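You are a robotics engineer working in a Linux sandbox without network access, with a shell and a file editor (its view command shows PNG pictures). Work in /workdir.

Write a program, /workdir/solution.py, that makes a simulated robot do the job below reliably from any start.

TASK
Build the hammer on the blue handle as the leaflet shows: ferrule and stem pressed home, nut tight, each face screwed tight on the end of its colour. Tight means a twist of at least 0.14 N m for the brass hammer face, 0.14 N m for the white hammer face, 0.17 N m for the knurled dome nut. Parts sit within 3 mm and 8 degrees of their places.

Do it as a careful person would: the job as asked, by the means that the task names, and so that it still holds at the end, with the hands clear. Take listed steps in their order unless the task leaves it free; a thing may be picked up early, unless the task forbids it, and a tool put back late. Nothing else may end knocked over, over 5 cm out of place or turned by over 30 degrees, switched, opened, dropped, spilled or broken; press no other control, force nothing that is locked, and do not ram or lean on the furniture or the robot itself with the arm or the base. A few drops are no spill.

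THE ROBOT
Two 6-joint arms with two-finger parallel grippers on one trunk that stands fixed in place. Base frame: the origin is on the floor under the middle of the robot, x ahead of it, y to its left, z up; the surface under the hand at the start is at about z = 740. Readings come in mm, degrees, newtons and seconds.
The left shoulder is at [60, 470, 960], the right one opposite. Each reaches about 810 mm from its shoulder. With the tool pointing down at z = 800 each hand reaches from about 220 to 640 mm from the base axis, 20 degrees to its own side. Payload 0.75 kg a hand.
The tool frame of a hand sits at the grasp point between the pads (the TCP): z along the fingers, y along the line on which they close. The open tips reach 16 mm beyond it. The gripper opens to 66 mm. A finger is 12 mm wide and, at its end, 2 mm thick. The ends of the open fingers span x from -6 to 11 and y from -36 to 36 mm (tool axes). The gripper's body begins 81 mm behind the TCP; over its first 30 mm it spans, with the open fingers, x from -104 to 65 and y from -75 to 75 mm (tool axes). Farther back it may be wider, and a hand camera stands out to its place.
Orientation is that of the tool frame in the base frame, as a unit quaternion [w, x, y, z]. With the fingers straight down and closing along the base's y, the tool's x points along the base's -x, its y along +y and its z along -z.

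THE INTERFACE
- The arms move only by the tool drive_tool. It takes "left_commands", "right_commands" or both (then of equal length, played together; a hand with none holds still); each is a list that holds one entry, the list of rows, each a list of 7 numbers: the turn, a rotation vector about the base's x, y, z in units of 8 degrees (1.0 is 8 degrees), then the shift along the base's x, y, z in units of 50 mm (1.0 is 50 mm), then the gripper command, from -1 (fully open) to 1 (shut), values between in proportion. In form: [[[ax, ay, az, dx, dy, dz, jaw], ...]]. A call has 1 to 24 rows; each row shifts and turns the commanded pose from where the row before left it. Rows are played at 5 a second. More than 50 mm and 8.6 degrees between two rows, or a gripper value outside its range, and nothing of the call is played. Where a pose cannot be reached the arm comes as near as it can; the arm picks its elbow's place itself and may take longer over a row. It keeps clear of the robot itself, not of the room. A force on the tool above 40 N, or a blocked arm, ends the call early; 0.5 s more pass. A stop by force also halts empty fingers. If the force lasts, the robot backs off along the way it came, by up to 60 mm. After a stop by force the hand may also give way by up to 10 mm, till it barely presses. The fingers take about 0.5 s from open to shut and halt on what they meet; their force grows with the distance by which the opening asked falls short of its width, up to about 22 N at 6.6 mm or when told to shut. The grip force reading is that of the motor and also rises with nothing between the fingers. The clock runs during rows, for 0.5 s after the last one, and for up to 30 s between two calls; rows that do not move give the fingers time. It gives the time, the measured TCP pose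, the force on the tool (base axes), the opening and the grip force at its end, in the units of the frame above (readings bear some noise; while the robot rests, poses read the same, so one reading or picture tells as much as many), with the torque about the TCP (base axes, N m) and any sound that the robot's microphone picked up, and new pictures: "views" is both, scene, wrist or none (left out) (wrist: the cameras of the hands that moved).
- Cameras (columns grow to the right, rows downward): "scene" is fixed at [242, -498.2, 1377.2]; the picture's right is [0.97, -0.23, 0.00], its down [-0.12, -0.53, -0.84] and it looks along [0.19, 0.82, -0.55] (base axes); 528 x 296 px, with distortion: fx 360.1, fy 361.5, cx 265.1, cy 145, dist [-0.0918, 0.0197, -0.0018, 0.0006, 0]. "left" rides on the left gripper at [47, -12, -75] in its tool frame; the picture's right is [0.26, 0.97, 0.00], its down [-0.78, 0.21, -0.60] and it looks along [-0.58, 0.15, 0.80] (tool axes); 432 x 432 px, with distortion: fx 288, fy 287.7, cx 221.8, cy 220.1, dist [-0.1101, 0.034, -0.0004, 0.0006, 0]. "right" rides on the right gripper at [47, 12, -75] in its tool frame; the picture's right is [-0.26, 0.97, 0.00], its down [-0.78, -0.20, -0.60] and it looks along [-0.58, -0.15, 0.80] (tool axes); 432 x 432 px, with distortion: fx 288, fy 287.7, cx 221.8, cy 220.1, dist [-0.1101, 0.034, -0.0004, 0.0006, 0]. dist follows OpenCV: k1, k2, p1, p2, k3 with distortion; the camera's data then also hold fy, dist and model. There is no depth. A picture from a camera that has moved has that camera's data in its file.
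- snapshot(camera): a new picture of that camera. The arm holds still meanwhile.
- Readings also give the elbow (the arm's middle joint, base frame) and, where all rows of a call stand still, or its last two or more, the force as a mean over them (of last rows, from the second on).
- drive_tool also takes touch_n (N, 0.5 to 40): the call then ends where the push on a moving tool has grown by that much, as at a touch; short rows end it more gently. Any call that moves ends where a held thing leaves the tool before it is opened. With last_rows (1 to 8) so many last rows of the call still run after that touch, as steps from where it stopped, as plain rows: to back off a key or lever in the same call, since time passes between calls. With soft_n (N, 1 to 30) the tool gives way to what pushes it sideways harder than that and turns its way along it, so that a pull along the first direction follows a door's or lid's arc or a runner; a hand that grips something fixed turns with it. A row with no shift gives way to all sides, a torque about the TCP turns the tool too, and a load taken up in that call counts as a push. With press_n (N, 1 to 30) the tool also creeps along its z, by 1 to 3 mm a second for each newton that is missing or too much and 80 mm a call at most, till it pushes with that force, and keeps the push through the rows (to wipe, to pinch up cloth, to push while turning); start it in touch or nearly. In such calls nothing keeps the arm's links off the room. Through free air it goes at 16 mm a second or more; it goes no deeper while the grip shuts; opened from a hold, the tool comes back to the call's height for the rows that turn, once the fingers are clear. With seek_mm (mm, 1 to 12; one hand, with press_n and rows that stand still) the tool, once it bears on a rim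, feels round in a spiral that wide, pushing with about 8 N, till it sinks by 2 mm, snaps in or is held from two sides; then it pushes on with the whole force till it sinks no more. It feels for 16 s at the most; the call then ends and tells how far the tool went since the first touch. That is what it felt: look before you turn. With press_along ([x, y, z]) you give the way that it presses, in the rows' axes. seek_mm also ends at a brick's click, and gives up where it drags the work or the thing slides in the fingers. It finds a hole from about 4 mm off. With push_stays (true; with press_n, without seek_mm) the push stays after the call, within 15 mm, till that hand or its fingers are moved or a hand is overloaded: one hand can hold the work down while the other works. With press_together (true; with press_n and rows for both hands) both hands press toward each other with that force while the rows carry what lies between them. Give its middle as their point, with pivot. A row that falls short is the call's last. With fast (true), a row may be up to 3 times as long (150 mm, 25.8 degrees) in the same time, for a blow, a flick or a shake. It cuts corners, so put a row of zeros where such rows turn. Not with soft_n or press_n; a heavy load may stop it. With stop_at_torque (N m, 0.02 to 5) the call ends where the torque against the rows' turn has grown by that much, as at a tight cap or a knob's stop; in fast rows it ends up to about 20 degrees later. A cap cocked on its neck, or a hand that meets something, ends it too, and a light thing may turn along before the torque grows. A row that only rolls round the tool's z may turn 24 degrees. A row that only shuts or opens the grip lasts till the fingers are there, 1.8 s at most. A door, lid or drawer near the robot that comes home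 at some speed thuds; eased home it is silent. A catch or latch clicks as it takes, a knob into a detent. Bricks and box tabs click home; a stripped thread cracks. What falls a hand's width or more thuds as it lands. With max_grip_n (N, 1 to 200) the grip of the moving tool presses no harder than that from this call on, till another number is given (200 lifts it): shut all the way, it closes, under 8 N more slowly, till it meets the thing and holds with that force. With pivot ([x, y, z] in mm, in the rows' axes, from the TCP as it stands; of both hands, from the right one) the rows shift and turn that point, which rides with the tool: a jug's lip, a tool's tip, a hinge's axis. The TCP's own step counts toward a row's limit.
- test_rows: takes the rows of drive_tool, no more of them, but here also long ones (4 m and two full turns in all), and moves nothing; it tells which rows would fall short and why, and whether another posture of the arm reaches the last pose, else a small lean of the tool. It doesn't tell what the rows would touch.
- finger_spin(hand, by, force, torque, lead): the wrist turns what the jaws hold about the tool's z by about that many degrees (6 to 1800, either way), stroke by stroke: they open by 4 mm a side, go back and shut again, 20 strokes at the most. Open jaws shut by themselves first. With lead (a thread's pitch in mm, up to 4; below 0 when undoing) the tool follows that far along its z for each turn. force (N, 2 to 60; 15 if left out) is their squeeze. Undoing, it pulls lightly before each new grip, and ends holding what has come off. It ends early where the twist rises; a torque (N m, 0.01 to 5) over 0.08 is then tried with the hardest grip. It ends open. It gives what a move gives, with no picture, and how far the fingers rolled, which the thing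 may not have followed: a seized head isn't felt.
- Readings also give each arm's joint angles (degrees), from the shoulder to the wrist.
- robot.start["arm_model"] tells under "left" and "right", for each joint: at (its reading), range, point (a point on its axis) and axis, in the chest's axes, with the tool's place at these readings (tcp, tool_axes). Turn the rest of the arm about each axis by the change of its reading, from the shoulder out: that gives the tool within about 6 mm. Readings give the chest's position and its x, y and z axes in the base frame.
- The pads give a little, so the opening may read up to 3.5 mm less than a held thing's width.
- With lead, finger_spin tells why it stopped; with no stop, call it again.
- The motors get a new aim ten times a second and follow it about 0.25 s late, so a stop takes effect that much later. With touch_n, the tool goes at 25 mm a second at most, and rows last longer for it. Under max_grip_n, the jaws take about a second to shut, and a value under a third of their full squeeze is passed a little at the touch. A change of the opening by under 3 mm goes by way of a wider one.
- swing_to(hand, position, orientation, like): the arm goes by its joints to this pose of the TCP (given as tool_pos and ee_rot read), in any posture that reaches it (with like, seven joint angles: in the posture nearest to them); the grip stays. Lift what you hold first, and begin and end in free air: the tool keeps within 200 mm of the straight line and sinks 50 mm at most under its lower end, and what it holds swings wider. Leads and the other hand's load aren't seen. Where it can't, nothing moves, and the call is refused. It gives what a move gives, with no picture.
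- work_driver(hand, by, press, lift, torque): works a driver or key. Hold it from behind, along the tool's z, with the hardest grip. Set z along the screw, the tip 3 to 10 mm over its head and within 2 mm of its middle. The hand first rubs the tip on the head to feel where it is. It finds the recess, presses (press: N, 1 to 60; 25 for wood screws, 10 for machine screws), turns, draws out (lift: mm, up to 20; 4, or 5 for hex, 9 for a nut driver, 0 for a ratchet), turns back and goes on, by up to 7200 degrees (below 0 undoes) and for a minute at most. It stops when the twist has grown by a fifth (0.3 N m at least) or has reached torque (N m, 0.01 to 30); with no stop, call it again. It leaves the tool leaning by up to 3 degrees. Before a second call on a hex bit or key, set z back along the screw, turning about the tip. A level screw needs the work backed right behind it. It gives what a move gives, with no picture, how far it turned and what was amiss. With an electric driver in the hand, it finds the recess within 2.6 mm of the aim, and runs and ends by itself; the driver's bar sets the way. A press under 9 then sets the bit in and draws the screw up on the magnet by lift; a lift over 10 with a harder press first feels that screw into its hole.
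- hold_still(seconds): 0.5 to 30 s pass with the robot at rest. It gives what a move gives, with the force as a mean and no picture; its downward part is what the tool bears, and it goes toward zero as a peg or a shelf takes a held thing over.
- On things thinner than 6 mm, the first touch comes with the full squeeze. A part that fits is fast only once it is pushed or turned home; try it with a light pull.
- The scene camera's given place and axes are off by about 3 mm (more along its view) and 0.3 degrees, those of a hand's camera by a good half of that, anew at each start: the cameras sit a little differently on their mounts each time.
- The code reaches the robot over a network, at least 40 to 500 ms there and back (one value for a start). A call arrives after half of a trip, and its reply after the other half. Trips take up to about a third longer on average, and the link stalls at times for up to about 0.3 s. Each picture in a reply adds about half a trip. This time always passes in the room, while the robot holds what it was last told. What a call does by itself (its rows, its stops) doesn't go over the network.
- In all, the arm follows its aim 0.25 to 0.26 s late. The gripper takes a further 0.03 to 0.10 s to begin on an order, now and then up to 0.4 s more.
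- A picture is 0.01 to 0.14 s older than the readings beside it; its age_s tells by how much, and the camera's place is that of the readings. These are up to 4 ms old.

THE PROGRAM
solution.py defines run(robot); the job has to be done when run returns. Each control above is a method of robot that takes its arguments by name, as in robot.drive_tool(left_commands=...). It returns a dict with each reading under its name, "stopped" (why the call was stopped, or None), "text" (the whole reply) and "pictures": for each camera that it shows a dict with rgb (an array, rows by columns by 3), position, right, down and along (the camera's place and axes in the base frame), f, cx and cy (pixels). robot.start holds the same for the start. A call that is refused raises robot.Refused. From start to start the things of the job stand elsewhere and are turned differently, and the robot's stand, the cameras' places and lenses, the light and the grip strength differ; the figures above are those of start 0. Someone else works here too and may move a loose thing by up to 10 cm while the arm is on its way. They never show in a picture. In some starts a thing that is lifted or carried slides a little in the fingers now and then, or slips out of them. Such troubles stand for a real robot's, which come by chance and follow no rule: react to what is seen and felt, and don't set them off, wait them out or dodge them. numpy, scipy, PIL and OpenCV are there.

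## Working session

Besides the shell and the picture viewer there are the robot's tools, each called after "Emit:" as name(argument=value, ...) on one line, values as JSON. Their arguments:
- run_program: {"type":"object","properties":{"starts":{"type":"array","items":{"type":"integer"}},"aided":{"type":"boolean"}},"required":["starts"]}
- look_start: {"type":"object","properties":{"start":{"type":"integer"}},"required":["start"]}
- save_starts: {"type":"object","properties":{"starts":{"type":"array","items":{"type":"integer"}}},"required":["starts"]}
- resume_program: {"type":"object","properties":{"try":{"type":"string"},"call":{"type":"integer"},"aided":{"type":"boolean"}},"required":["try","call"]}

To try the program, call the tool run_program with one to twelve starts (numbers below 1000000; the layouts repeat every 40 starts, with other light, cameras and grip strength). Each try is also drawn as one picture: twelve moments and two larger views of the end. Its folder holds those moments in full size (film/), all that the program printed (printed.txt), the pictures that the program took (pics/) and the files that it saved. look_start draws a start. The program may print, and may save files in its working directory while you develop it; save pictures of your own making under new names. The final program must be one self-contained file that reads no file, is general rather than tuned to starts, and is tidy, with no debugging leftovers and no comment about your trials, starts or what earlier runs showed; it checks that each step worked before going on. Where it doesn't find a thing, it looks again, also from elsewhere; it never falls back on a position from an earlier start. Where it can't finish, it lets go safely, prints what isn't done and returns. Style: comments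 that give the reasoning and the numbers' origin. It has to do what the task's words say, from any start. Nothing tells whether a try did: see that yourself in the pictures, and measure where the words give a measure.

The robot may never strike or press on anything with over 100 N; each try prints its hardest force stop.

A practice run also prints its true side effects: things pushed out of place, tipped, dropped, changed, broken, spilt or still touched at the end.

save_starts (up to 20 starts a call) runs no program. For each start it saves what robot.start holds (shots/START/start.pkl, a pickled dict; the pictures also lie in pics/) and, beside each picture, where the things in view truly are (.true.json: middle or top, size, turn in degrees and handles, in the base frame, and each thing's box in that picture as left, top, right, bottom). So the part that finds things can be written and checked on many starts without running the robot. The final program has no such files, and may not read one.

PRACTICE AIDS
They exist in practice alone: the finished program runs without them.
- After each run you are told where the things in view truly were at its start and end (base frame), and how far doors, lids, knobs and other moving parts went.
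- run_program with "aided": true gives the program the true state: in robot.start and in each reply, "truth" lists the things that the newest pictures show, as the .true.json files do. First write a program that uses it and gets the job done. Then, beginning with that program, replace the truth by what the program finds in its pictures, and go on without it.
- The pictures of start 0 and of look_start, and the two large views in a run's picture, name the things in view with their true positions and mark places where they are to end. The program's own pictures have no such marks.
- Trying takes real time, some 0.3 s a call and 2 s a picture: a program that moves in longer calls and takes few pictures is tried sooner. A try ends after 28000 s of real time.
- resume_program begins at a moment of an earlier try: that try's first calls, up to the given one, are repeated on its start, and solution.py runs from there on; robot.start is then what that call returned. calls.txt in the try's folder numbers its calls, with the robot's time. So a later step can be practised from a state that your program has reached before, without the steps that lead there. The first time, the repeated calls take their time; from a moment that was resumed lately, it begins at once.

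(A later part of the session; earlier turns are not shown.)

```bash
cd /workdir && cat dev/harness.py dev/x17.py dev/ck.py dev/fake.py build.py
```

```text
import pickle, time, traceback, zlib
np.set_printoptions(precision=2,suppress=True,linewidth=220)
NAMES={'hammer ferrule':'ferrule','steel hammer stem':'stem','copper neck sleeve':'sleeve','black hammer head':'head','knurled dome nut':'nut','brass hammer face':'brass face','white hammer face':'white face','drilled hammer handle':'handle','steel holding block':'block'}
def extra(o):
    return ' | '.join(l for l in o['text'].split('\n') if l and not l.startswith(('left_','right_','chest','time_s','left joints','right joints','stops so far')))
class Log:
    def __init__(s,robot):
        s.r=robot;s.start=robot.start;s.Refused=robot.Refused;s.log=[('start',{},robot.start)];s.truth={};s.notes=[];s.see(robot.start);s.f=open('dbg.txt','w');s.t0=time.time()
    def see(s,o):
        for t in o.get('truth') or []:
            if t['name'] in NAMES: s.truth[NAMES[t['name']]]=dict(t,n=len(s.log)-1)
            if t['name']=='hammer parts board': s.H=np.array(t['centre'])+(10,0,-7)
    def __getattr__(s,n):
        def f(**k):
            o=getattr(s.r,n)(**k);s.log.append((n,k,{**o,'pictures':{c:{**{a:b for a,b in p.items() if a!='rgb'},'png':cv2.imencode('.png',np.asarray(p['rgb']))[1]} for c,p in (o.get('pictures') or {}).items()}}));s.see(o)
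            e=extra(o)
            if e and n!='snapshot': dbg('   call',n,{a:b for a,b in k.items() if not isinstance(b,list)},'stopped=',o.get('stopped'),e)
            return o
        return f
    def save(s):
        for n,k,o in s.log:
            for p in (o.get('pictures') or {}).values():
                if 'rgb' in p: p['png']=cv2.imencode('.png',np.asarray(p.pop('rgb')))[1]
        pickle.dump((s.log,s.notes),open('log.pkl','wb'))
def dbg(*a):
    print(f'[{len(LOG.log)-1}]',*a,file=LOG.f,flush=True)
def note(kind,**k): LOG.notes.append(dict(k,kind=kind,n=len(LOG.log)-1))
_snap=Arm.snapshot
def snap(self):
    v=_snap(self);v.n=len(LOG.log)-1;note('view',arm=self.name,pose=v.pose,mount=self.mount,opening=self.opening,of=v.n);return v
Arm.snapshot=snap
_sight=Arm.sight_bench
def sight(self,view):
    before=self.calibration.tool(view.joints);n0=len(self.calibration.sightings)
    fit=_sight(self,view)
    dbg('   sight',self.name,view.n,'n',fit.count,'sup %.2f'%fit.support,'used',len(self.calibration.sightings)-n0,'chg',untwist(inv(before)@self.calibration.tool(view.joints)))
    for v in self.views: note('view',arm=self.name,pose=v.pose,mount=self.mount,of=v.n)
    return fit
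Arm.sight_bench=sight
def truth(name):
    t=LOG.truth[name];H=np.array(LOG.H)
    return t['centre']-H
def tr(name):
    if name not in LOG.truth: return ''
    t=LOG.truth[name];return f"TRUTH {name} {truth(name)} tilt {t['tilt']} yaw {t['yaw']}"+('' if t['n']==len(LOG.log)-1 else ' OLD')
_sl=Arm.sight_load
def sl(a):
    note('load',name=a.held.name,grip=a.grip.copy());f=_sl(a);dbg('inhand',a.name,'at',apply(a.grip,a.held.hold),'pitch %.1f'%pitch_of(a.grip),'w',a.opening,f.count,round(f.support,2),'centre',apply(f.pose,Z*a.held.shape.length/2),'tilt %.1f'%angle(f.pose[:3,2],Z),tr(a.held.name));note('fit',name=a.held.name,pose=f.pose,views=[a.views[-1].n]);return f
Arm.sight_load=sl
_sh=sight_hammer
def sight_hammer(a,*r):
    v=_sh(a,*r);f=v.fit;dbg('hammer',a.name[0],f.count,round(f.support,2),untwist(f.pose)[3:],apply(f.pose,203.7*Z),tr('head')[:32]);note('hammer',pose=f.pose,of=v.n,members=[(p.name,p.gap) for p in a.cell.parts if p.mounted]);return v
def tgap(p): return norm(truth(p.name)-truth('head'))-(33 if 'face' in p.name else 22) if p.name in LOG.truth and 'head' in LOG.truth else -1
_rg=regrip
def regrip(a,p,*r):
    _rg(a,p,*r);dbg('regrip',p.name,'gap %.1f true %.1f'%(p.gap,tgap(p)),'tips',a.place(np.array([r[1],0,16.1]),a.cell.hammer@p.seat)[0],'lean %.1f'%angle(-a.tool[:3,2],(a.cell.hammer@p.seat)[:3,2]),'w',a.opening,a.other.opening,'J6',r[0])
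def wrap(name,show=lambda r:''):
    f=globals()[name]
    def g(*a,**k):
        dbg('>',name,*[x.name for x in a if hasattr(x,'name')],'t %.0f'%next(o['time_s'] for _,_,o in LOG.log[::-1] if 'time_s' in o));r=f(*a,**k)
        if show(r): dbg('<',name,show(r))
        return r
    globals()[name]=g
for n_ in ('take','steady','start_thread','first_turn','run_down','square_up','tighten','put_down','hand_over','bring','pass_ledge','press_home'): wrap(n_)
wrap('plan_grasp',lambda g:f'{g.cost:.1f} {g.arm.name} pitch {pitch_of(g.grip):.0f} open {g.opening:.0f}' if g.arm else 'none')
def checkpoint(cell):
    d=dict(cell={k:v for k,v in cell.__dict__.items() if isinstance(v,np.ndarray)},parts=[(p.pose,p.mounted,{k:getattr(p,k) for k in ('gap','done','seen') if hasattr(p,k)}) for p in cell.parts],sounds=cell.sounds,lids=[s.corners for s in cell.lids],truth=LOG.truth,H=getattr(LOG,'H',None),arms=[{**{k:v for k,v in a.__dict__.items() if k not in('cell','calibration','views','held')},'cal':a.calibration.__dict__,'held':'flats' if a.held is cell.flats else a.held.name if a.held else None} for a in cell.arms])
    n=len(LOG.log)-1;pickle.dump(d,open(f'ck{n}.pkl','wb'));dbg('checkpoint',n)
def restore(robot):
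    global cell
    import base64;d=pickle.loads(base64.b64decode(CK));cell=object.__new__(Cell);cell.__dict__.update(d['cell'],robot=robot,reply=robot.start,parts=make_parts(),arms=[],sounds=d.get("sounds",["snap"]*2),lids=[Solid(c) for c in d.get("lids",[])],views=[],random=np.random.default_rng(0))
    if 'handle' in d['cell']: cell.hammer=cell.handle
    cell.handle,cell.flats=make_holds()
    LOG.truth={**{k:dict(t,n=-1) for k,t in d['truth'].items()},**LOG.truth};LOG.H=d['H']
    for p,P in zip(cell.parts,d['parts']): p.pose,p.mounted=P[:2];p.__dict__.update(*P[2:])
    for s in d['arms']:
        a=object.__new__(Arm);a.__dict__.update(s);a.cell=cell;a.calibration=object.__new__(Calibration);a.calibration.__dict__.update(s['cal']);a.views=deque(maxlen=12);a.held={**{p.name:p for p in cell.parts},'handle':cell.handle,'flats':cell.flats}.get(s['held']);cell.arms.append(a)
    return cell
_run=globals().get('run')
def run(robot):
    global LOG
    LOG=Log(robot)
    try: globals().get('main',_run)(LOG)
    except Exception: dbg(traceback.format_exc());print(traceback.format_exc().splitlines()[-1])
    finally:
        print('calls',len(LOG.log),'real %.0f cpu %.0f rss %d'%(time.time()-LOG.t0,time.process_time(),__import__('resource').getrusage(0).ru_maxrss/1000));LOG.save()
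def err(p,at):
    if p.name not in LOG.truth: return ''
    tilt=angle(at[:3,2],Z);tilt=180-tilt if p.name=='white face' else tilt
    return 'e %.1f t %d/%d'%(norm(apply(at,p.middle)-truth(p.name)),tilt,LOG.truth[p.name]['tilt'])
_rec=recognise
def recognise(cell,p,spot,views,h=()):
    r=_rec(cell,p,spot,views,h)
    if r[0]>0.6 or h: dbg('match','NEAR' if h else '',p.name,'%.2f'%r[0],apply(r[1],p.middle).round(),len(views),err(p,r[1]))
    if h: note('near',name=p.name,spot=spot,views=[v.n for v in views],pose=r[1])
    return r
_sn=search_near
def search_near(shape,start,views,*a):
    f=_sn(shape,start,views,*a);n=[p.name for p in CELL.parts if p.shape is shape][0]
    if f.count>50 and (f.support<.5 or norm(start[:3,3]-views[0].eye)<190): dbg('seen',n,f.count,'%.2f'%f.support,f.move[:3].round(1))
    return f
_sg=sight_gap
def sight_gap(cell,p,v,g):
    r=_sg(cell,p,v,g);dbg('gap',p.name,'%.1f sup %.2f'%r,'ang %.0f'%angle(v.eye-(cell.hammer@p.seat)[:3,3],(cell.hammer@p.seat)[:3,2]),tr(p.name)[6:50]);return r
_il=inspect_load
def inspect_load(a):
    p=a.held;f=_il(a);ax=f.pose[:3,2];dbg('inspect',p.name,f.count,'%.2f'%f.support,f.move,'centre',apply(f.pose,p.middle),'tilt %.1f yaw %.1f'%(angle(ax,Z),(np.degrees(np.arctan2(ax[1],ax[0])))%180-90),tr(p.name));note('inspect',name=p.name,pose=f.pose,of=a.other.views[-1].n,tool=a.tool,opening=a.opening)
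_survey=survey
def survey(cell):
    global CELL
    CELL=cell;_survey(cell);note('survey',views=[v.n for v in cell.views],leaflet=cell.leaflet);dbg('lids',len(cell.lids),'missing',[p.name for p in cell.missing])
_persist=persist
def persist(step,cell,*a,**k):
    def s(*x):
        try: step(*x)
        except Exception as t: dbg('TROUBLE' if isinstance(t,Trouble) else 'TROUBLE BUG '+traceback.format_exc()[-600:],t,'@',' '.join(f.name for f in traceback.extract_tb(t.__traceback__) if len(f.name)>2));checkpoint(cell);raise
    r=_persist(s,cell,*a,**k)
    if step.__name__ in('slide_on','screw_on','survey'): dbg('DONE' if r else 'FAILED',*[p.name for p in a]);checkpoint(cell)
    return r
_roll=Arm.roll
def roll(a,d,rest=1):
    _roll(a,d,rest)
    if rest==0 and a.jaw==1: LOG.f.write('%d '%(100*a.resistance))
Arm.roll=roll
for n_ in ('look_closely','locate','retake','move_aside'): wrap(n_)
if 'CK' in globals():
    def main(robot):
        global CELL
        CELL=cell=restore(robot)
        for a in cell.arms: a.snapshot()
        if not cell.parts[0].mounted:
            for part in cell.parts[1:]: persist(lay_ready, cell, part, tries=3)
        for p in cell.parts[globals().get('FIRST',0):globals().get('LAST',7)]:
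            if not persist(screw_on if p.torque else slide_on,cell,p): break
        for arm in cell.arms: persist(clear_away, cell, arm, tries=3)
from ld import *
from types import SimpleNamespace as NS
def load(name,n):
    r=Run(name);d=pickle.load(open(f'/workdir/runs/{name}/ck{n}.pkl','rb'));reply={}
    for _,_,o in r.log[:n+1]: reply.update(o)
    cell=object.__new__(Cell);cell.__dict__.update(d['cell'],robot=None,reply=reply,parts=make_parts(),arms=[],sounds=d["sounds"],lids=[Solid(c) for c in d["lids"]],views=[],random=np.random.default_rng(0))
    cell.handle,cell.flats=make_holds();cell.run=r;cell.truth={k:dict(t,c=t['centre']-d['H']) for k,t in d['truth'].items()}
    for p,P in zip(cell.parts,d['parts']): p.pose,p.mounted=P[:2];p.__dict__.update(*P[2:])
    for s in d['arms']:
        a=object.__new__(Arm);a.__dict__.update(s);a.cell=cell;a.calibration=object.__new__(Calibration);a.calibration.__dict__.update(s['cal']);a.views=deque(maxlen=12);a.held={**{p.name:p for p in cell.parts},'handle':cell.handle,'flats':cell.flats}.get(s['held']);cell.arms.append(a)
    return cell
from dev.ld import *
import json,types
def fake(start):
    r=types.SimpleNamespace(start=pickle.load(open(f'/workdir/shots/{start}/start.pkl','rb')))
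    c=Cell(r);c.parts=make_parts();return c
def grip_of(part,phi,cx=3,k=0):
    h,d=part.holds[k];return shift([cx,0,d])@turn(Y,180+np.asarray(phi))@shift(-h*Z)
SEATS=[141.5,123.6,156.7,190.7,216.7]
def truths(start):
    out={}
    for f in sorted(glob.glob(f'/workdir/shots/{start}/pics/*.true.json')):
        d=json.load(open(f))
        for t in (d if isinstance(d,list) else d.get('things',d.get('truth'))):
            out[NAMES.get(t['name'],t['name'])]=t
    H=np.array(out['handle']['centre'])*[1,1,0]+[0,0,754]
    for t in out.values(): t['c']=t['centre']-H
    return out
def setposes(c,s):
    t=truths(s)
    for p in c.parts:
        d=t[p.name];C=d['c'];tilt=d['tilt'] if p.name!='head' else 0
        out=np.array([-1.,0,0]) if C[0]<-135 and abs(C[1])<230 else np.array([0,np.sign(C[1]),0])
        if C[0]>115: out=-X
        ax=np.cross(Z,out)
        if p.name=='sleeve' and tilt>60: ax=out
        p.pose=shift(C)@turn(ax,tilt)@turn(X,180*(p.name=='white face'))@shift(-Z*p.shape.length/2);p.t=tilt
    c.leaflet=Leaflet.stood(150)
    if 'hammer leaflet' in t:
        l=t['hammer leaflet'];c.leaflet=shift(Y*l['c'][1])@Leaflet.stood(l['c'][0]-96.5,l['yaw']+90)
import sys,glob
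parts=[open(f).read().strip('\n') for f in sorted(glob.glob('/workdir/src/*.py'))]
lib='\n\n\n'.join(parts)+'\n'
open('/workdir/dev/lib.py','w').write(lib)
if len(sys.argv)>1 and sys.argv[1]=='lib': sys.exit()
import base64
extra=''.join('\n\n'+(open(f).read() if f.endswith('.py') else 'CK=%r'%base64.b64encode(open(f,'rb').read())) for f in (['/workdir/dev/harness.py']+sys.argv[1:] if len(sys.argv)>1 else []))
compile(lib+extra,'solution.py','exec')
open('/workdir/solution.py','w').write(lib+extra)
import dis,builtins,types
ns={};exec(compile(lib+extra,'solution.py','exec'),ns)
def walk(c):
    for i in dis.get_instructions(c):
        if i.opname=='LOAD_GLOBAL' and i.argval not in ns and not hasattr(builtins,i.argval) and i.argval not in('LOG','CK','CELL','cell'): print('UNDEFINED',i.argval,c.co_name)
    for k in c.co_consts:
        if isinstance(k,types.CodeType): walk(k)
walk(compile(lib+extra,'solution.py','exec'))
```

```bash
cd /workdir && cat src/e_arm.py src/f_parts.py
```

```text
# ---------------------------------------------------------------------------------------- arms

WIDE_OPEN = 66
SWINGS = np.arange(-24, 25, 4)  # degrees by which a part may have swung between the pads


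class Arm:
    """One arm with its gripper and camera. Poses given to it are true ones, in the bench frame."""
    # By how much each joint's command leads it when it comes to rest from a falling and from a
    # rising move. Friction and weight cause this; the arm refines the numbers with every move.
    LEAD = np.array([[-0.25, -1.8, -0.9, -0.15, -0.2, -0.3], [0.25, -0.5, -0.4, 0.15, 0.2, 0.3]])
    FOREARM_POINTS, LINK_RADIUS = np.outer(np.linspace(0, FOREARM, 9), Z), 45
    UPPER_SOLID = Solid.box((-45, 105), (-50, 50), (0, 345))
    FORE_SOLID = Solid.box((-45, 45), (-45, 45), (-30, FOREARM + 30))
    TRAVEL_GAP = 25
    STIFFNESS = np.array([43, 265, 227, 10, 37, 10])  # N m per radian, from force readings against leads

    def __init__(self, cell, name, shoulder):
        self.cell, self.name, self.shoulder = cell, name, shoulder
        self.calibration = Calibration(inv(cell.bench) @ shoulder)
        self.command = None  # the posture that the robot was told to take up
        self.lead, self.rising = self.LEAD.copy(), np.zeros(6, int)
        self.jaw = -1.0
        self.mount = inv(self.read_pose) @ View(cell.reply["pictures"][name]).pose
        self.views = deque(maxlen=7)
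        self.held, self.grip = None, None  # the part in the hand, and its pose in the tool frame

    # Readings

    def reading(self, key):
        return np.array(self.cell.reply[f"{self.name}_{key}"])

    @property
    def read_pose(self):
        return pose(Rotation.from_quat(np.roll(self.reading("ee_rot"), -1)).as_matrix(), self.reading("tool_pos"))

    @property
    def joints(self):
        return joints_for(inv(self.shoulder) @ self.read_pose)

    @property
    def tool(self):
        return self.calibration.tool(self.joints)

    @property
    def opening(self):
        return float(self.reading("gripper_width"))

    @property
    def resistance(self):
        """The torque against a clockwise roll, the wrist's own friction included."""
        return -self.reading("torque") @ self.read_pose[:3, 2]

    @property
    def has_lost_hold(self):
        """Whether the fingers have shut further than they can on what they held, even at its very edge."""
        return self.held is not None and self.opening < 0.6 * self.held.width - 1.5

    @property
    def other(self):
        return next(arm for arm in self.cell.arms if arm is not self)

    # Room to move

    @property
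    def load(self):
        """The solids of the loose part in the hand, in the tool frame."""
        return [solid.moved(self.grip) for solid in self.held.solids] if self.held and not self.held.mounted else []

    def solids(self, joints=None):
        upper, fore, tool = self.calibration.links(self.joints if joints is None else joints)
        return ([solid.moved(tool) for solid in Hand.at(round(self.opening)).solids + self.load]
                + [self.UPPER_SOLID.moved(upper), self.FORE_SOLID.moved(fore)])

    def clearance(self, joints, solids, opening=None, load=()):
        """The least gap between the solids and forearm, hand or load (points in the tool frame)."""
        _, fore, tool = self.calibration.links(joints)
        points, berth = Hand.at(round(self.opening if opening is None else opening)).skin
        points, berth = np.vstack([points, *load]), np.r_[berth, np.zeros(len(load))]
        batches = np.array_split(tool.reshape(-1, 4, 4), tool.size // 3000 + 1)  # all at once would fill the memory
        hand = [(gaps(apply(some, points), solids, self.TRAVEL_GAP + 6) - berth).min(axis=-1) for some in batches]
        arm = gaps(apply(fore, self.FOREARM_POINTS), solids, self.TRAVEL_GAP + self.LINK_RADIUS + 1) - self.LINK_RADIUS
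        return np.minimum(np.concatenate(hand).reshape(arm.shape[:-1]), arm.min(axis=-1))

    def awkwardness(self, tools, solids, opening):
        """A cost for each column of tool poses, passed one after the other; infinite where they cannot be."""
        joints = self.calibration.joints(tools)
        slack, gap = leeway(joints).min(axis=0), np.full(joints.shape[1], -99.0)
        slack[np.ptp(joints, axis=0).max(axis=1) > 90] = -1  # the wrist would flip on the way
        if np.any(slack > 0):
            gap[slack > 0] = self.clearance(joints[:, slack > 0], solids, opening).min(axis=0)
        cost = risk(gap) + np.exp(-slack.clip(0) / 6) + sweep(joints[0], self.joints) / 4000
        return np.where(gap > -0.5, cost, np.inf)

    def route(self, goal):
        """Joint postures that lead to the goal clear of everything; less clear only near the two ends."""
        start, solids = self.joints, self.cell.solids() + self.other.solids()
        load = apply(self.grip, self.held.skin) if self.held else ()
        ends = np.array([start, goal])
        solids += [Bench.unseen] * bool(self.clearance(ends, [Bench.unseen], load=load).min() >= self.TRAVEL_GAP - 3)
        end_gaps = self.clearance(ends, solids, load=load)

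        def is_free(a, b, widening=0.15, berth=self.TRAVEL_GAP):
            path = np.linspace(a, b, int(sweep(a, b) / (0.8 * berth)) + 3)
            needed = np.min(end_gaps - 2 + widening * sweep(path[:, None], ends), axis=1).clip(None, berth)
            return all(np.all(self.clearance(path[k::3], solids, load=load) >= needed[k::3]) for k in range(3))

        if is_free(start, goal):
            return [goal]
        random, tools = self.cell.random, self.calibration.tool(ends)
        steps, aside = shift(np.outer([30, 70, 120, 190], Z)), shift(np.r_[circle(45, 0, 6)[0], circle(45, 150, 6)[0]])
        away = self.calibration.joints(np.r_[np.r_[steps, aside][:, None] @ tools, tools @ inv(steps)[:, None]])
        about = start + random.random((100, 1)) * (goal - start) + random.normal((0, -15, 0, 0, 0, 0), 18, (100, 6))
        stops = np.r_[away.reshape(-1, 6), about].clip(JOINT_LOW, JOINT_HIGH)
        stops = np.r_[ends, stops[self.clearance(stops, solids, load=load) >= min(*end_gaps, self.TRAVEL_GAP)]]
        off_bench = (self.calibration.tool(stops)[:, 0, 3] < BOARD[0][0]) & bool(self.held)  # no place to carry a part
        lengths = sweep(stops[:, None], stops) + 40 + 300 * (off_bench[:, None] | off_bench)
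        for demands in ((0.15,), (0.02,), (0.02, 8)):
            chain = shortest_chain(lengths.copy(), lambda i, j: is_free(stops[i], stops[j], *demands))
            if chain:
                return list(stops[chain[1:]])
        raise Trouble(f"the {self.name} arm finds no free way")

    # Motion

    def play(self, commands, rest=0):
        """Sends commanded postures as rows, then that many rows of rest."""
        commands = np.array([self.command, *commands])
        poses = links(commands)[2]
        turns = untwist(poses[1:] @ inv(poses[:-1]))[:, 3:] / 8
        rows = np.r_[np.c_[turns, np.diff(poses[:, :3, 3], axis=0) / 50], np.zeros((rest, 6))]
        rows = np.diff((np.cumsum(rows, axis=0) / 2).round(3) * 2, axis=0, prepend=0)
        rows = np.c_[rows, np.full(len(rows), self.jaw)]
        self.command = commands[-1]
        for some in np.array_split(rows, (len(rows) - 1) // 24 + 1):
            reply = self.cell.call("drive_tool", **{f"{self.name}_commands": [some.tolist()]})
            if reply["stopped"] or "out of reach" in reply["text"]:
                self.cell.relax()
                raise Stopped(reply["stopped"] or f"the {self.name} arm fell short")
        if self.jaw == 1 and self.has_lost_hold:
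            raise Stopped(f"the {self.held.name} is no longer in the {self.name} hand")

    def follow(self, postures, mm=40.0, degrees=7.0, rest=3, free=True):
        """Moves through joint postures at that much a row, with each joint's command leading it."""
        start, commands, command = self.joints, [], self.command
        path = paced(np.array([start, *postures]), mm, degrees)
        extreme, moving = start, np.zeros(6, bool)
        for joints in path:
            moves = abs(joints - extreme) > 0.08
            self.rising = np.where(moves, joints > extreme, self.rising)
            extreme, moving = np.where(moves, joints, extreme), moving | moves
            wanted = np.where(moving, joints + self.lead[self.rising, range(6)], command)
            commands += list(paced(np.array([command, wanted]), 48, 8.3))
            command = wanted
        self.play(commands, rest)
        if free:
            self.learn_lead(start)

    def learn_lead(self, start):
        side, now = (self.rising, range(6)), self.joints
        surplus = (self.command - now).clip(self.LEAD[0] - 0.8, self.LEAD[1] + 0.8) - self.lead[side]
        # A joint that stuck tells only that it needs at least this lead.
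        surplus[(abs(now - start) < 0.06) & ((surplus > 0) != self.rising)] = 0
        surplus /= 2  # the motors' aims scatter by a third of a degree
        self.lead[side] += surplus
        # After a long move it is the weight that has changed, which shifts both leads alike.
        self.lead[1 - self.rising, range(6)] += surplus * min(sweep(start, now) / 60, 1)
        band = np.diff(self.lead, axis=0)[0].clip(*np.outer((0.4, 2), np.diff(self.LEAD, axis=0)))
        self.lead[1 - self.rising, range(6)] = self.lead[side] - (2 * self.rising - 1) * band

    def travel(self, goal):
        """Goes to a pose or a posture by a free way. If it has hold of the hammer, it lets go first."""
        if self.held and self.held.mounted:
            self.release()
        goal = self.calibration.joints(goal) if np.ndim(goal) == 2 else np.asarray(goal, float)
        self.follow(self.route(goal), rest=4)

    def glide(self, goal, mm=10.0, free=True):
        """Goes to a pose on the straight way."""
        self.follow(self.calibration.joints(between(self.tool, goal, np.linspace(0.1, 1, 10))), mm, 4, free=free)

    def roll(self, degrees, rest=1):
        """Rolls the wrist alone. Rows that do nothing else may be 24 degrees long."""
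        self.play(np.linspace(self.command, self.command + degrees * np.eye(6)[5], int(abs(degrees) / 23) + 2)[1:], rest)

    def relax(self):
        """Tells the arm to stay as it is. Unlike rows, this sets the commanded posture outright."""
        self.command = self.joints + self.lead.mean(axis=0)
        goal = self.shoulder @ links(self.command)[2]
        self.cell.call("swing_to", hand=self.name, position=goal[:3, 3].tolist(),
                       orientation=np.roll(Rotation.from_matrix(goal[:3, :3]).as_quat(), 1).tolist(),
                       like=self.reading("joint angles").tolist())

    def place(self, point, line):
        """Where a point of the tool is in a pose's frame, and its shift there for a degree of each joint."""
        here, *moved = apply(inv(line) @ self.calibration.tool(self.joints + np.eye(7, 6, -1) / 10), point)
        return here, 10 * (moved - here).T

    def level(self, point, line):
        return apply(inv(line) @ self.tool, point)[2]

    def bend(self, point, line):
        """The turn of the wrist that brings the point onto the pose's z axis; the wrist sticks least."""
        here, slopes = self.place(point, line)
        return np.r_[0, 0, 0, np.linalg.lstsq(slopes[:2, 3:5], -here[:2], rcond=0.2)[0].clip(-1.5, 1.5), 0]

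    def settle(self, point, goal, across, along):
        """Nudges a point of the tool to a pose's origin, to within so much across and along that pose's z.

        Each nudge lands with a millimetre's scatter, so it takes a few. The shoulder, which sticks
        most, is left slack between its two leads, or else the scatter would make it creep on.
        """
        shares = np.array([0.25, 0, 0.4, 1, 1, 0])
        for patience in (1, 1, 1, 1, 1.2, 1.4, 1.6, 1.8, 2):
            miss, slopes = self.place(point, goal)
            if norm(miss[:2]) < across * patience and abs(miss[2]) < along * patience:
                break
            command = self.command + shares * np.linalg.lstsq(slopes * shares, -miss * (0.8, 0.8, 0.6), rcond=0.1)[0]
            command[1] = self.joints[1] + self.lead[:, 1].mean()
            self.play([command.clip(*(self.joints + self.lead + [[-1.2], [1.2]]))], rest=1)

    def stroke(self, point, line):
        """The joints' turns that take the point 1 mm down the pose's z axis: by the shoulder alone where it can."""
        slopes = self.place(point, line)[1]
        if angle(slopes[:, 1], -Z) < 12:
            return np.eye(6)[1] / -slopes[2, 1]
        return self.calibration.joints(shift(-line[:3, 2]) @ self.tool) - self.joints

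    def advance(self, point, line, level):
        """A short move along the pose's z axis, till the point would be at that level."""
        way = self.level(point, line) - level
        self.follow([self.joints + way * self.stroke(point, line)], 5, free=False)

    def peck(self, point, line, way):
        """Draws back that far, corrects the aim while clear, and comes on again."""
        back = -way * self.stroke(point, line)
        back += np.sign(back) * (abs(back) > 0.1) * np.diff(self.lead, axis=0)[0]
        bend = 0.7 * self.bend(point, line)
        self.play(self.command + np.outer([0.5, 1, 1, 1, 1, 0.45, 0.2, 0], back) + np.outer([0, 0, 0, 1, 1, 1, 1, 1], bend), 2)

    def push(self, point, line, newtons):
        """Presses down the pose's z axis. Each joint is wound up by its share, so the tool keeps its lean."""
        torques = -newtons * np.degrees(self.place(point, line)[1][2]) / 1000
        wind = np.degrees(torques / self.STIFFNESS)
        goal = self.joints + wind + self.lead.mean(axis=0) + np.diff(self.lead, axis=0)[0] * wind.clip(-0.5, 0.5)
        self.play(np.linspace(self.command, goal, 5)[1:], rest=2)

    def open(self, width):
        self.jaw = 1 - 2 * min(width, WIDE_OPEN) / WIDE_OPEN
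        self.play([self.command], rest=2)

    def release(self):
        """Lets go, and draws back along the fingers till they are clear."""
        part = self.held
        self.open(max(self.opening, part.widest) + 14)
        self.held = None
        self.glide(self.tool @ shift(-part.approach * Z))

    # Sight

    def fingers_in_view(self, opening):
        return [finger.moved(inv(self.mount)) for finger in Hand.at(round(opening)).fingers]

    def snapshot(self):
        view = View(self.cell.call("snapshot", camera=self.name)["pictures"][self.name])
        view.joints, view.pose, view.screens = self.joints, self.tool @ self.mount, self.other.solids()
        view.fingers = self.fingers_in_view(self.opening)
        self.views.append(view)
        return view

    def look(self):
        """A picture, which also refines the calibration."""
        view = self.snapshot()
        self.sight_bench(view)
        return view

    def sight_bench(self, view):
        tool, doubt = self.calibration.tool(view.joints), self.calibration.doubt(view.joints)
        view.pose, reaches = tool @ self.mount, (4, 2, 2)
        slack = np.sqrt(np.trace(doubt[3:, 3:]) + np.trace(doubt[:3, :3]) / 25)  # 5 mm look like a degree
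        if slack > 0.5:
            span = min(3 * slack, 10)
            pans = np.arange(-span, span, 0.75)
            view.pose = best_camera(view, view.pose @ turn(grid(pans, pans, pans[::2])), 3)
            tool, doubt, reaches = view.pose @ inv(self.mount), spread(2 * span, span / 2), (10, 7, 4, 2, 2)
        fit = Fit(Bench, np.eye(4), [view], 9 * doubt, reaches, tool, self.cell.loose_solids() + self.cell.hammer_solids())
        if fit.count * fit.support > 15 and fit.support > 0.45:
            self.calibration.add(view.joints, inv(fit.pose) @ tool, fit.information)
        for earlier in self.views:
            earlier.pose = self.calibration.tool(earlier.joints) @ self.mount
        return fit

    def sight_load(self):
        """Sees how the part lies in the fingers: it may have slid along the pads or swung between them."""
        part, view = self.held, self.look()
        hold = apply(inv(self.grip), (Hand.PAD_X, 0, part.depth)) * Z
        pivot = self.tool @ shift(apply(self.grip, hold))
        shows_lean = not (part.torque and is_upright(self.grip))  # on a closed end, a lean looks like a shift
        poses = pivot @ turn(Y, SWINGS if shows_lean else [0]) @ inv(pivot) @ self.tool @ self.grip
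        slides = grid(np.arange(-8, 8, 0.7), [0], np.arange(-6, part.approach / 3.5, 0.7)) @ pivot[:3, :3].T
        starts = [self.tool @ self.grip, *peaks(scan(part.shape, poses, slides, [view]), poses, slides, 6)]
        freedom = spread((2, 0.5, 2), (3, 4, 2) if shows_lean else 0.7)
        # Bright metal has many false edges, so a change has to be seen the better the bigger it is.
        fit = max((Fit(part.shape, start, [view], freedom, (4, 3, 2, 2), pivot) for start in starts),
                  key=lambda fit: fit.support - 0.03 * norm(apply(fit.pose, hold) - pivot[:3, 3]) ** 0.5
                  - 0.005 * angle(fit.pose[:3, 2], starts[0][:3, 2]))
        pads = apply(inv(fit.pose) @ self.tool, grid((0, 8), [0], (5, Hand.TIP - 2)))
        if fit.support > 0.55 and gaps(pads, part.solids, 3).min() < 2:  # it must still lie between the pads
            self.grip = inv(self.tool) @ fit.pose
        return fit

    def find_mount(self, views):
        """Finds the camera's true place on the hand by the open fingers, which are in every picture."""
        hand, bare = Hand.at(WIDE_OPEN), [copy(view) for view in views]
        for view in bare:
            view.pose, view.screens, view.fingers = self.mount, [], []
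        given, offsets = np.eye(4), grid(*[np.arange(-7, 7.1, 0.7)] * 3)
        fit = max((Fit(hand, given, bare, spread(3, 0.3), (8, 4, 2, 2), self.mount, first=first)
                   for first in peaks(scan(hand, [given], offsets, bare, 2), [given], offsets, 3)), key=lambda fit: fit.support)
        if fit.support < 0.65:  # one finger alone gives about 0.5, both 0.9
            raise Trouble(f"the {self.name} camera does not make out its fingers")
        self.mount = inv(fit.pose) @ self.mount
        for view in views:
            view.fingers = self.fingers_in_view(WIDE_OPEN)


def risk(gap):
    """The cost of passing that close. A unit of cost stands for about one failure in a hundred."""
    return 20 * np.exp(-np.maximum(gap, -1) / 2)


def sweep(a, b):
    """About how far the hand's farthest-moving point goes between two postures."""
    return norm((a - b) * (9, 9, 7, 3.5, 3.5, 2), axis=-1)  # mm for each degree of each joint


def shortest_chain(lengths, is_free):
    """The stops from 0 to 1: the shortest chain is tried, and a blocked leg struck out, till one is free."""
    known_free = set()
    for _ in range(400):
        before, chain = dijkstra(lengths, indices=0, return_predecessors=True)[1], [1]
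        while chain[0] > 0:
            chain.insert(0, before[chain[0]])
        if chain[0] < 0:
            break
        for leg in zip(chain, chain[1:]):
            if leg not in known_free and not is_free(*leg):
                lengths[leg] = lengths[leg[::-1]] = 0
                break
            known_free.add(leg)
        else:
            return chain
    return None


def paced(postures, mm, degrees):
    """Postures along a path, the first left out, with at most that much tool motion between them."""
    dense = np.concatenate([np.linspace(a, b, int(sweep(a, b) / 15) + 2) for a, b in zip(postures, postures[1:])])
    tools = links(dense)[2]
    steps = untwist(inv(tools[:-1]) @ tools[1:])
    rows = np.r_[0, np.cumsum(np.maximum(norm(steps[:, :3], axis=1) / mm, norm(steps[:, 3:], axis=1) / degrees))]
    marks = np.linspace(0, rows[-1], int(rows[-1]) + 2)[1:]
    return np.stack([np.interp(marks, rows, column) for column in dense.T], axis=1)
# --------------------------------------------------------------------------------------- parts
# A grip is a part's pose in the tool frame. Its pitch is the hand's lean from the part's axis:
# 0 from above, 180 from below. With an upright grip a part can be mounted or stood down; with
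# an overturned one it is handed to the other hand.

UPRIGHT, OVERTURNED = np.arange(-50, 51, 10), np.r_[-165:-89:15, 90:181:15]


def pitch_of(grip):
    return angle(grip[..., :3, 2], -Z)


def is_upright(grip):
    return (pitch_of(grip) < 65) & (abs(angle(grip[..., :3, 2], Y) - 90) < 20)


class Part:
    """A part of the hammer.

    seat: its pose on the handle. ledges: how far before the seat it can catch on an edge.
    hold: the height and the width of the part where the pads meet it, and how far beyond the TCP that is.
    screw: how far before the seat its thread takes, that thread's lead, and the torque that counts as tight.
    pose: where it was last seen or left; None while that is unknown. last_pose: the one before it went missing.
    mishaps: how often since then it has not been where it was thought to be.
    """

    def __init__(self, name, shape, seat, ledges, hold, snaps=False, screw=(0, 0, 0), solids=None):
        self.name, self.shape, self.seat, self.ledges, self.snaps = name, shape, seat, ledges, snaps
        self.thread, self.lead, self.torque = screw
        self.hold, self.width, self.depth = hold[0] * Z, hold[1], hold[2]
        self.middle = shape.length / 2 * Z
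        self.solids = solids or [Solid.cylinder(shape.radius, (0, shape.length))]
        self.skin = np.concatenate([solid.skin(8) for solid in self.solids])
        self.widest = 2 * self.skin[self.skin[:, 2] > hold[0], 0].max()  # what the open fingers pass over
        self.approach = 33 + shape.length - hold[0]  # from so far off the fingertips are well clear of it
        self.pose, self.last_pose, self.mounted, self.gap, self.mishaps = None, None, False, 0.0, 0
        # For each way to grip it: the grip, and a cost for how poor it is. Rolls leave its shape as it is.
        if shape is HEAD:
            self.rolls = np.eye(4)[None]
            ways = [(self.grip(pitch) @ turn(Z, flat), 0) for pitch, flat in grid(UPRIGHT, (90, -90))]
            self.take_overs = np.array([grip for grip, _ in ways if pitch_of(grip) < 35])
            ways += [(self.barrel_grip(*way), 1.5) for way in grid((-35, -18, 18, 35), (90, -90), range(-135, 136, 15))]
        else:
            self.rolls = turn(Z, np.arange(0, 360, 7.5))
            # Round a thin part there is no room for four fingers, so the hand that takes it over grips higher.
            self.take_overs = self.grip(0) @ shift(-min(shape.length - hold[0] - 5, 22) * (self.width < 20) * Z) @ self.rolls
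            ways = [(self.grip(pitch), 0) for pitch in UPRIGHT]
            # On its side it may squirt out of the fingertips, so a deeper grip is better.
            ways += [(shift(-deeper * Z) @ self.grip(pitch) @ shift(5 * (shape is SLEEVE) * Z), 0.3 * (not deeper))
                     for pitch, deeper in grid(OVERTURNED, (0, 3))]
        if shape not in (HEAD, STEM):
            ways += [(self.rim_grip(pitch, skew), 1.5 + (skew / 10) ** 2)
                     for pitch, skew in grid((*range(-40, 41, 10), *range(150, 211, 10)), range(-14, 15, 7))]
        self.grips, self.grip_costs = map(np.array, zip(*ways))

    @property
    def place(self):
        """Its pose on the handle, where it may still be a gap away from its seat."""
        return self.seat @ shift(self.gap * Z)

    def overturned(self, at):
        return at @ shift(2 * self.middle) @ turn(Y, 180)

    def grip(self, pitch):
        """A part that is to be screwed lies near the axis of the wrist's roll, any other in the pads' middle."""
        aside = 0.8 if pitch == 0 and self.torque else Hand.PAD_X
        return shift((aside, 0, self.depth)) @ turn(Y, 180 + pitch) @ shift(-self.hold)

    def barrel_grip(self, pitch, flat, skew):
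        """A makeshift for a head that has fallen: a round end can be gripped however it lies, and leaves the flats free."""
        return (shift((Hand.PAD_X, 0, 12)) @ turn(Y, 180 + pitch) @ shift(18.5 * np.sign(pitch) * X)
                @ turn(Z, flat) @ turn(Y, skew) @ shift(-self.middle))

    def rim_grip(self, pitch, skew):
        """A makeshift to get the part out of a tight spot: the higher fingertip is 5 mm below its rim."""
        rims = self.shape.outside[self.shape.outside[:, 0] > 0.9 * self.shape.radius, 1]
        height, depth = rims.max() - 3 if pitch < 90 else 3, Hand.TIP - 2 - self.shape.radius * np.radians(abs(skew))
        return shift((Hand.PAD_X, 0, depth)) @ turn(X, skew) @ turn(Y, 180 + pitch) @ shift(-height * Z)


def make_holds():
    """The two places where a hand steadies the hammer from the side: its handle, and the flats of its head."""
    handle = Part("handle", HANDLE, np.eye(4), [], (112, 28, 8))
    flats = Part("head", HEAD, shift(190.7 * Z), [], (12, 28, Hand.TIP))
    for hold, rolls in ((handle, handle.rolls), (flats, turn(Z, [90, -90]))):
        hold.mounted, hold.approach = True, 70
        hold.grips = np.concatenate([hold.grip(side * pitch) @ rolls for side, pitch in grid((1, -1), range(70, 101, 10))])
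    return handle, flats


def make_parts():
    """The parts in the leaflet's order. Each seat is the top of what comes before."""
    stem = [Solid.cylinder(7, (0, 30)), Solid.cylinder(13.5, (30, 33)), Solid.cylinder(5, (33, 104))]
    head = [Solid.box((-14, 14), (-25, 25), (0, 26)), Solid.box((-4, 4), (-32, 32), (9, 17))]
    white_end, brass_end = shift(190.7 * Z) @ [WHITE_END, BRASS_END]
    return [Part("ferrule", FERRULE, shift(141.5 * Z), [12], (7, 27.9, 13.6), snaps=True),
            Part("stem", STEM, shift(123.6 * Z), [30], (43, 9.8, 11), snaps=True, solids=stem),
            Part("sleeve", SLEEVE, shift(156.7 * Z), [71, 57], (20, 17, 9)),
            Part("head", HEAD, shift(190.7 * Z), [37, 23], (14, 28, 8.5), solids=head),
            Part("nut", NUT, shift(216.7 * Z), [10.6], (6, 23.7, 12.5), screw=(8, 1.25, 0.17)),
            Part("brass face", BRASS_FACE, brass_end, [7.8], (8.7, 28, 10.5), screw=(4.6, 1.25, 0.14)),
            Part("white face", WHITE_FACE, white_end, [7.5], (8.7, 28, 10.5), screw=(4, 1.0, 0.14))]
```

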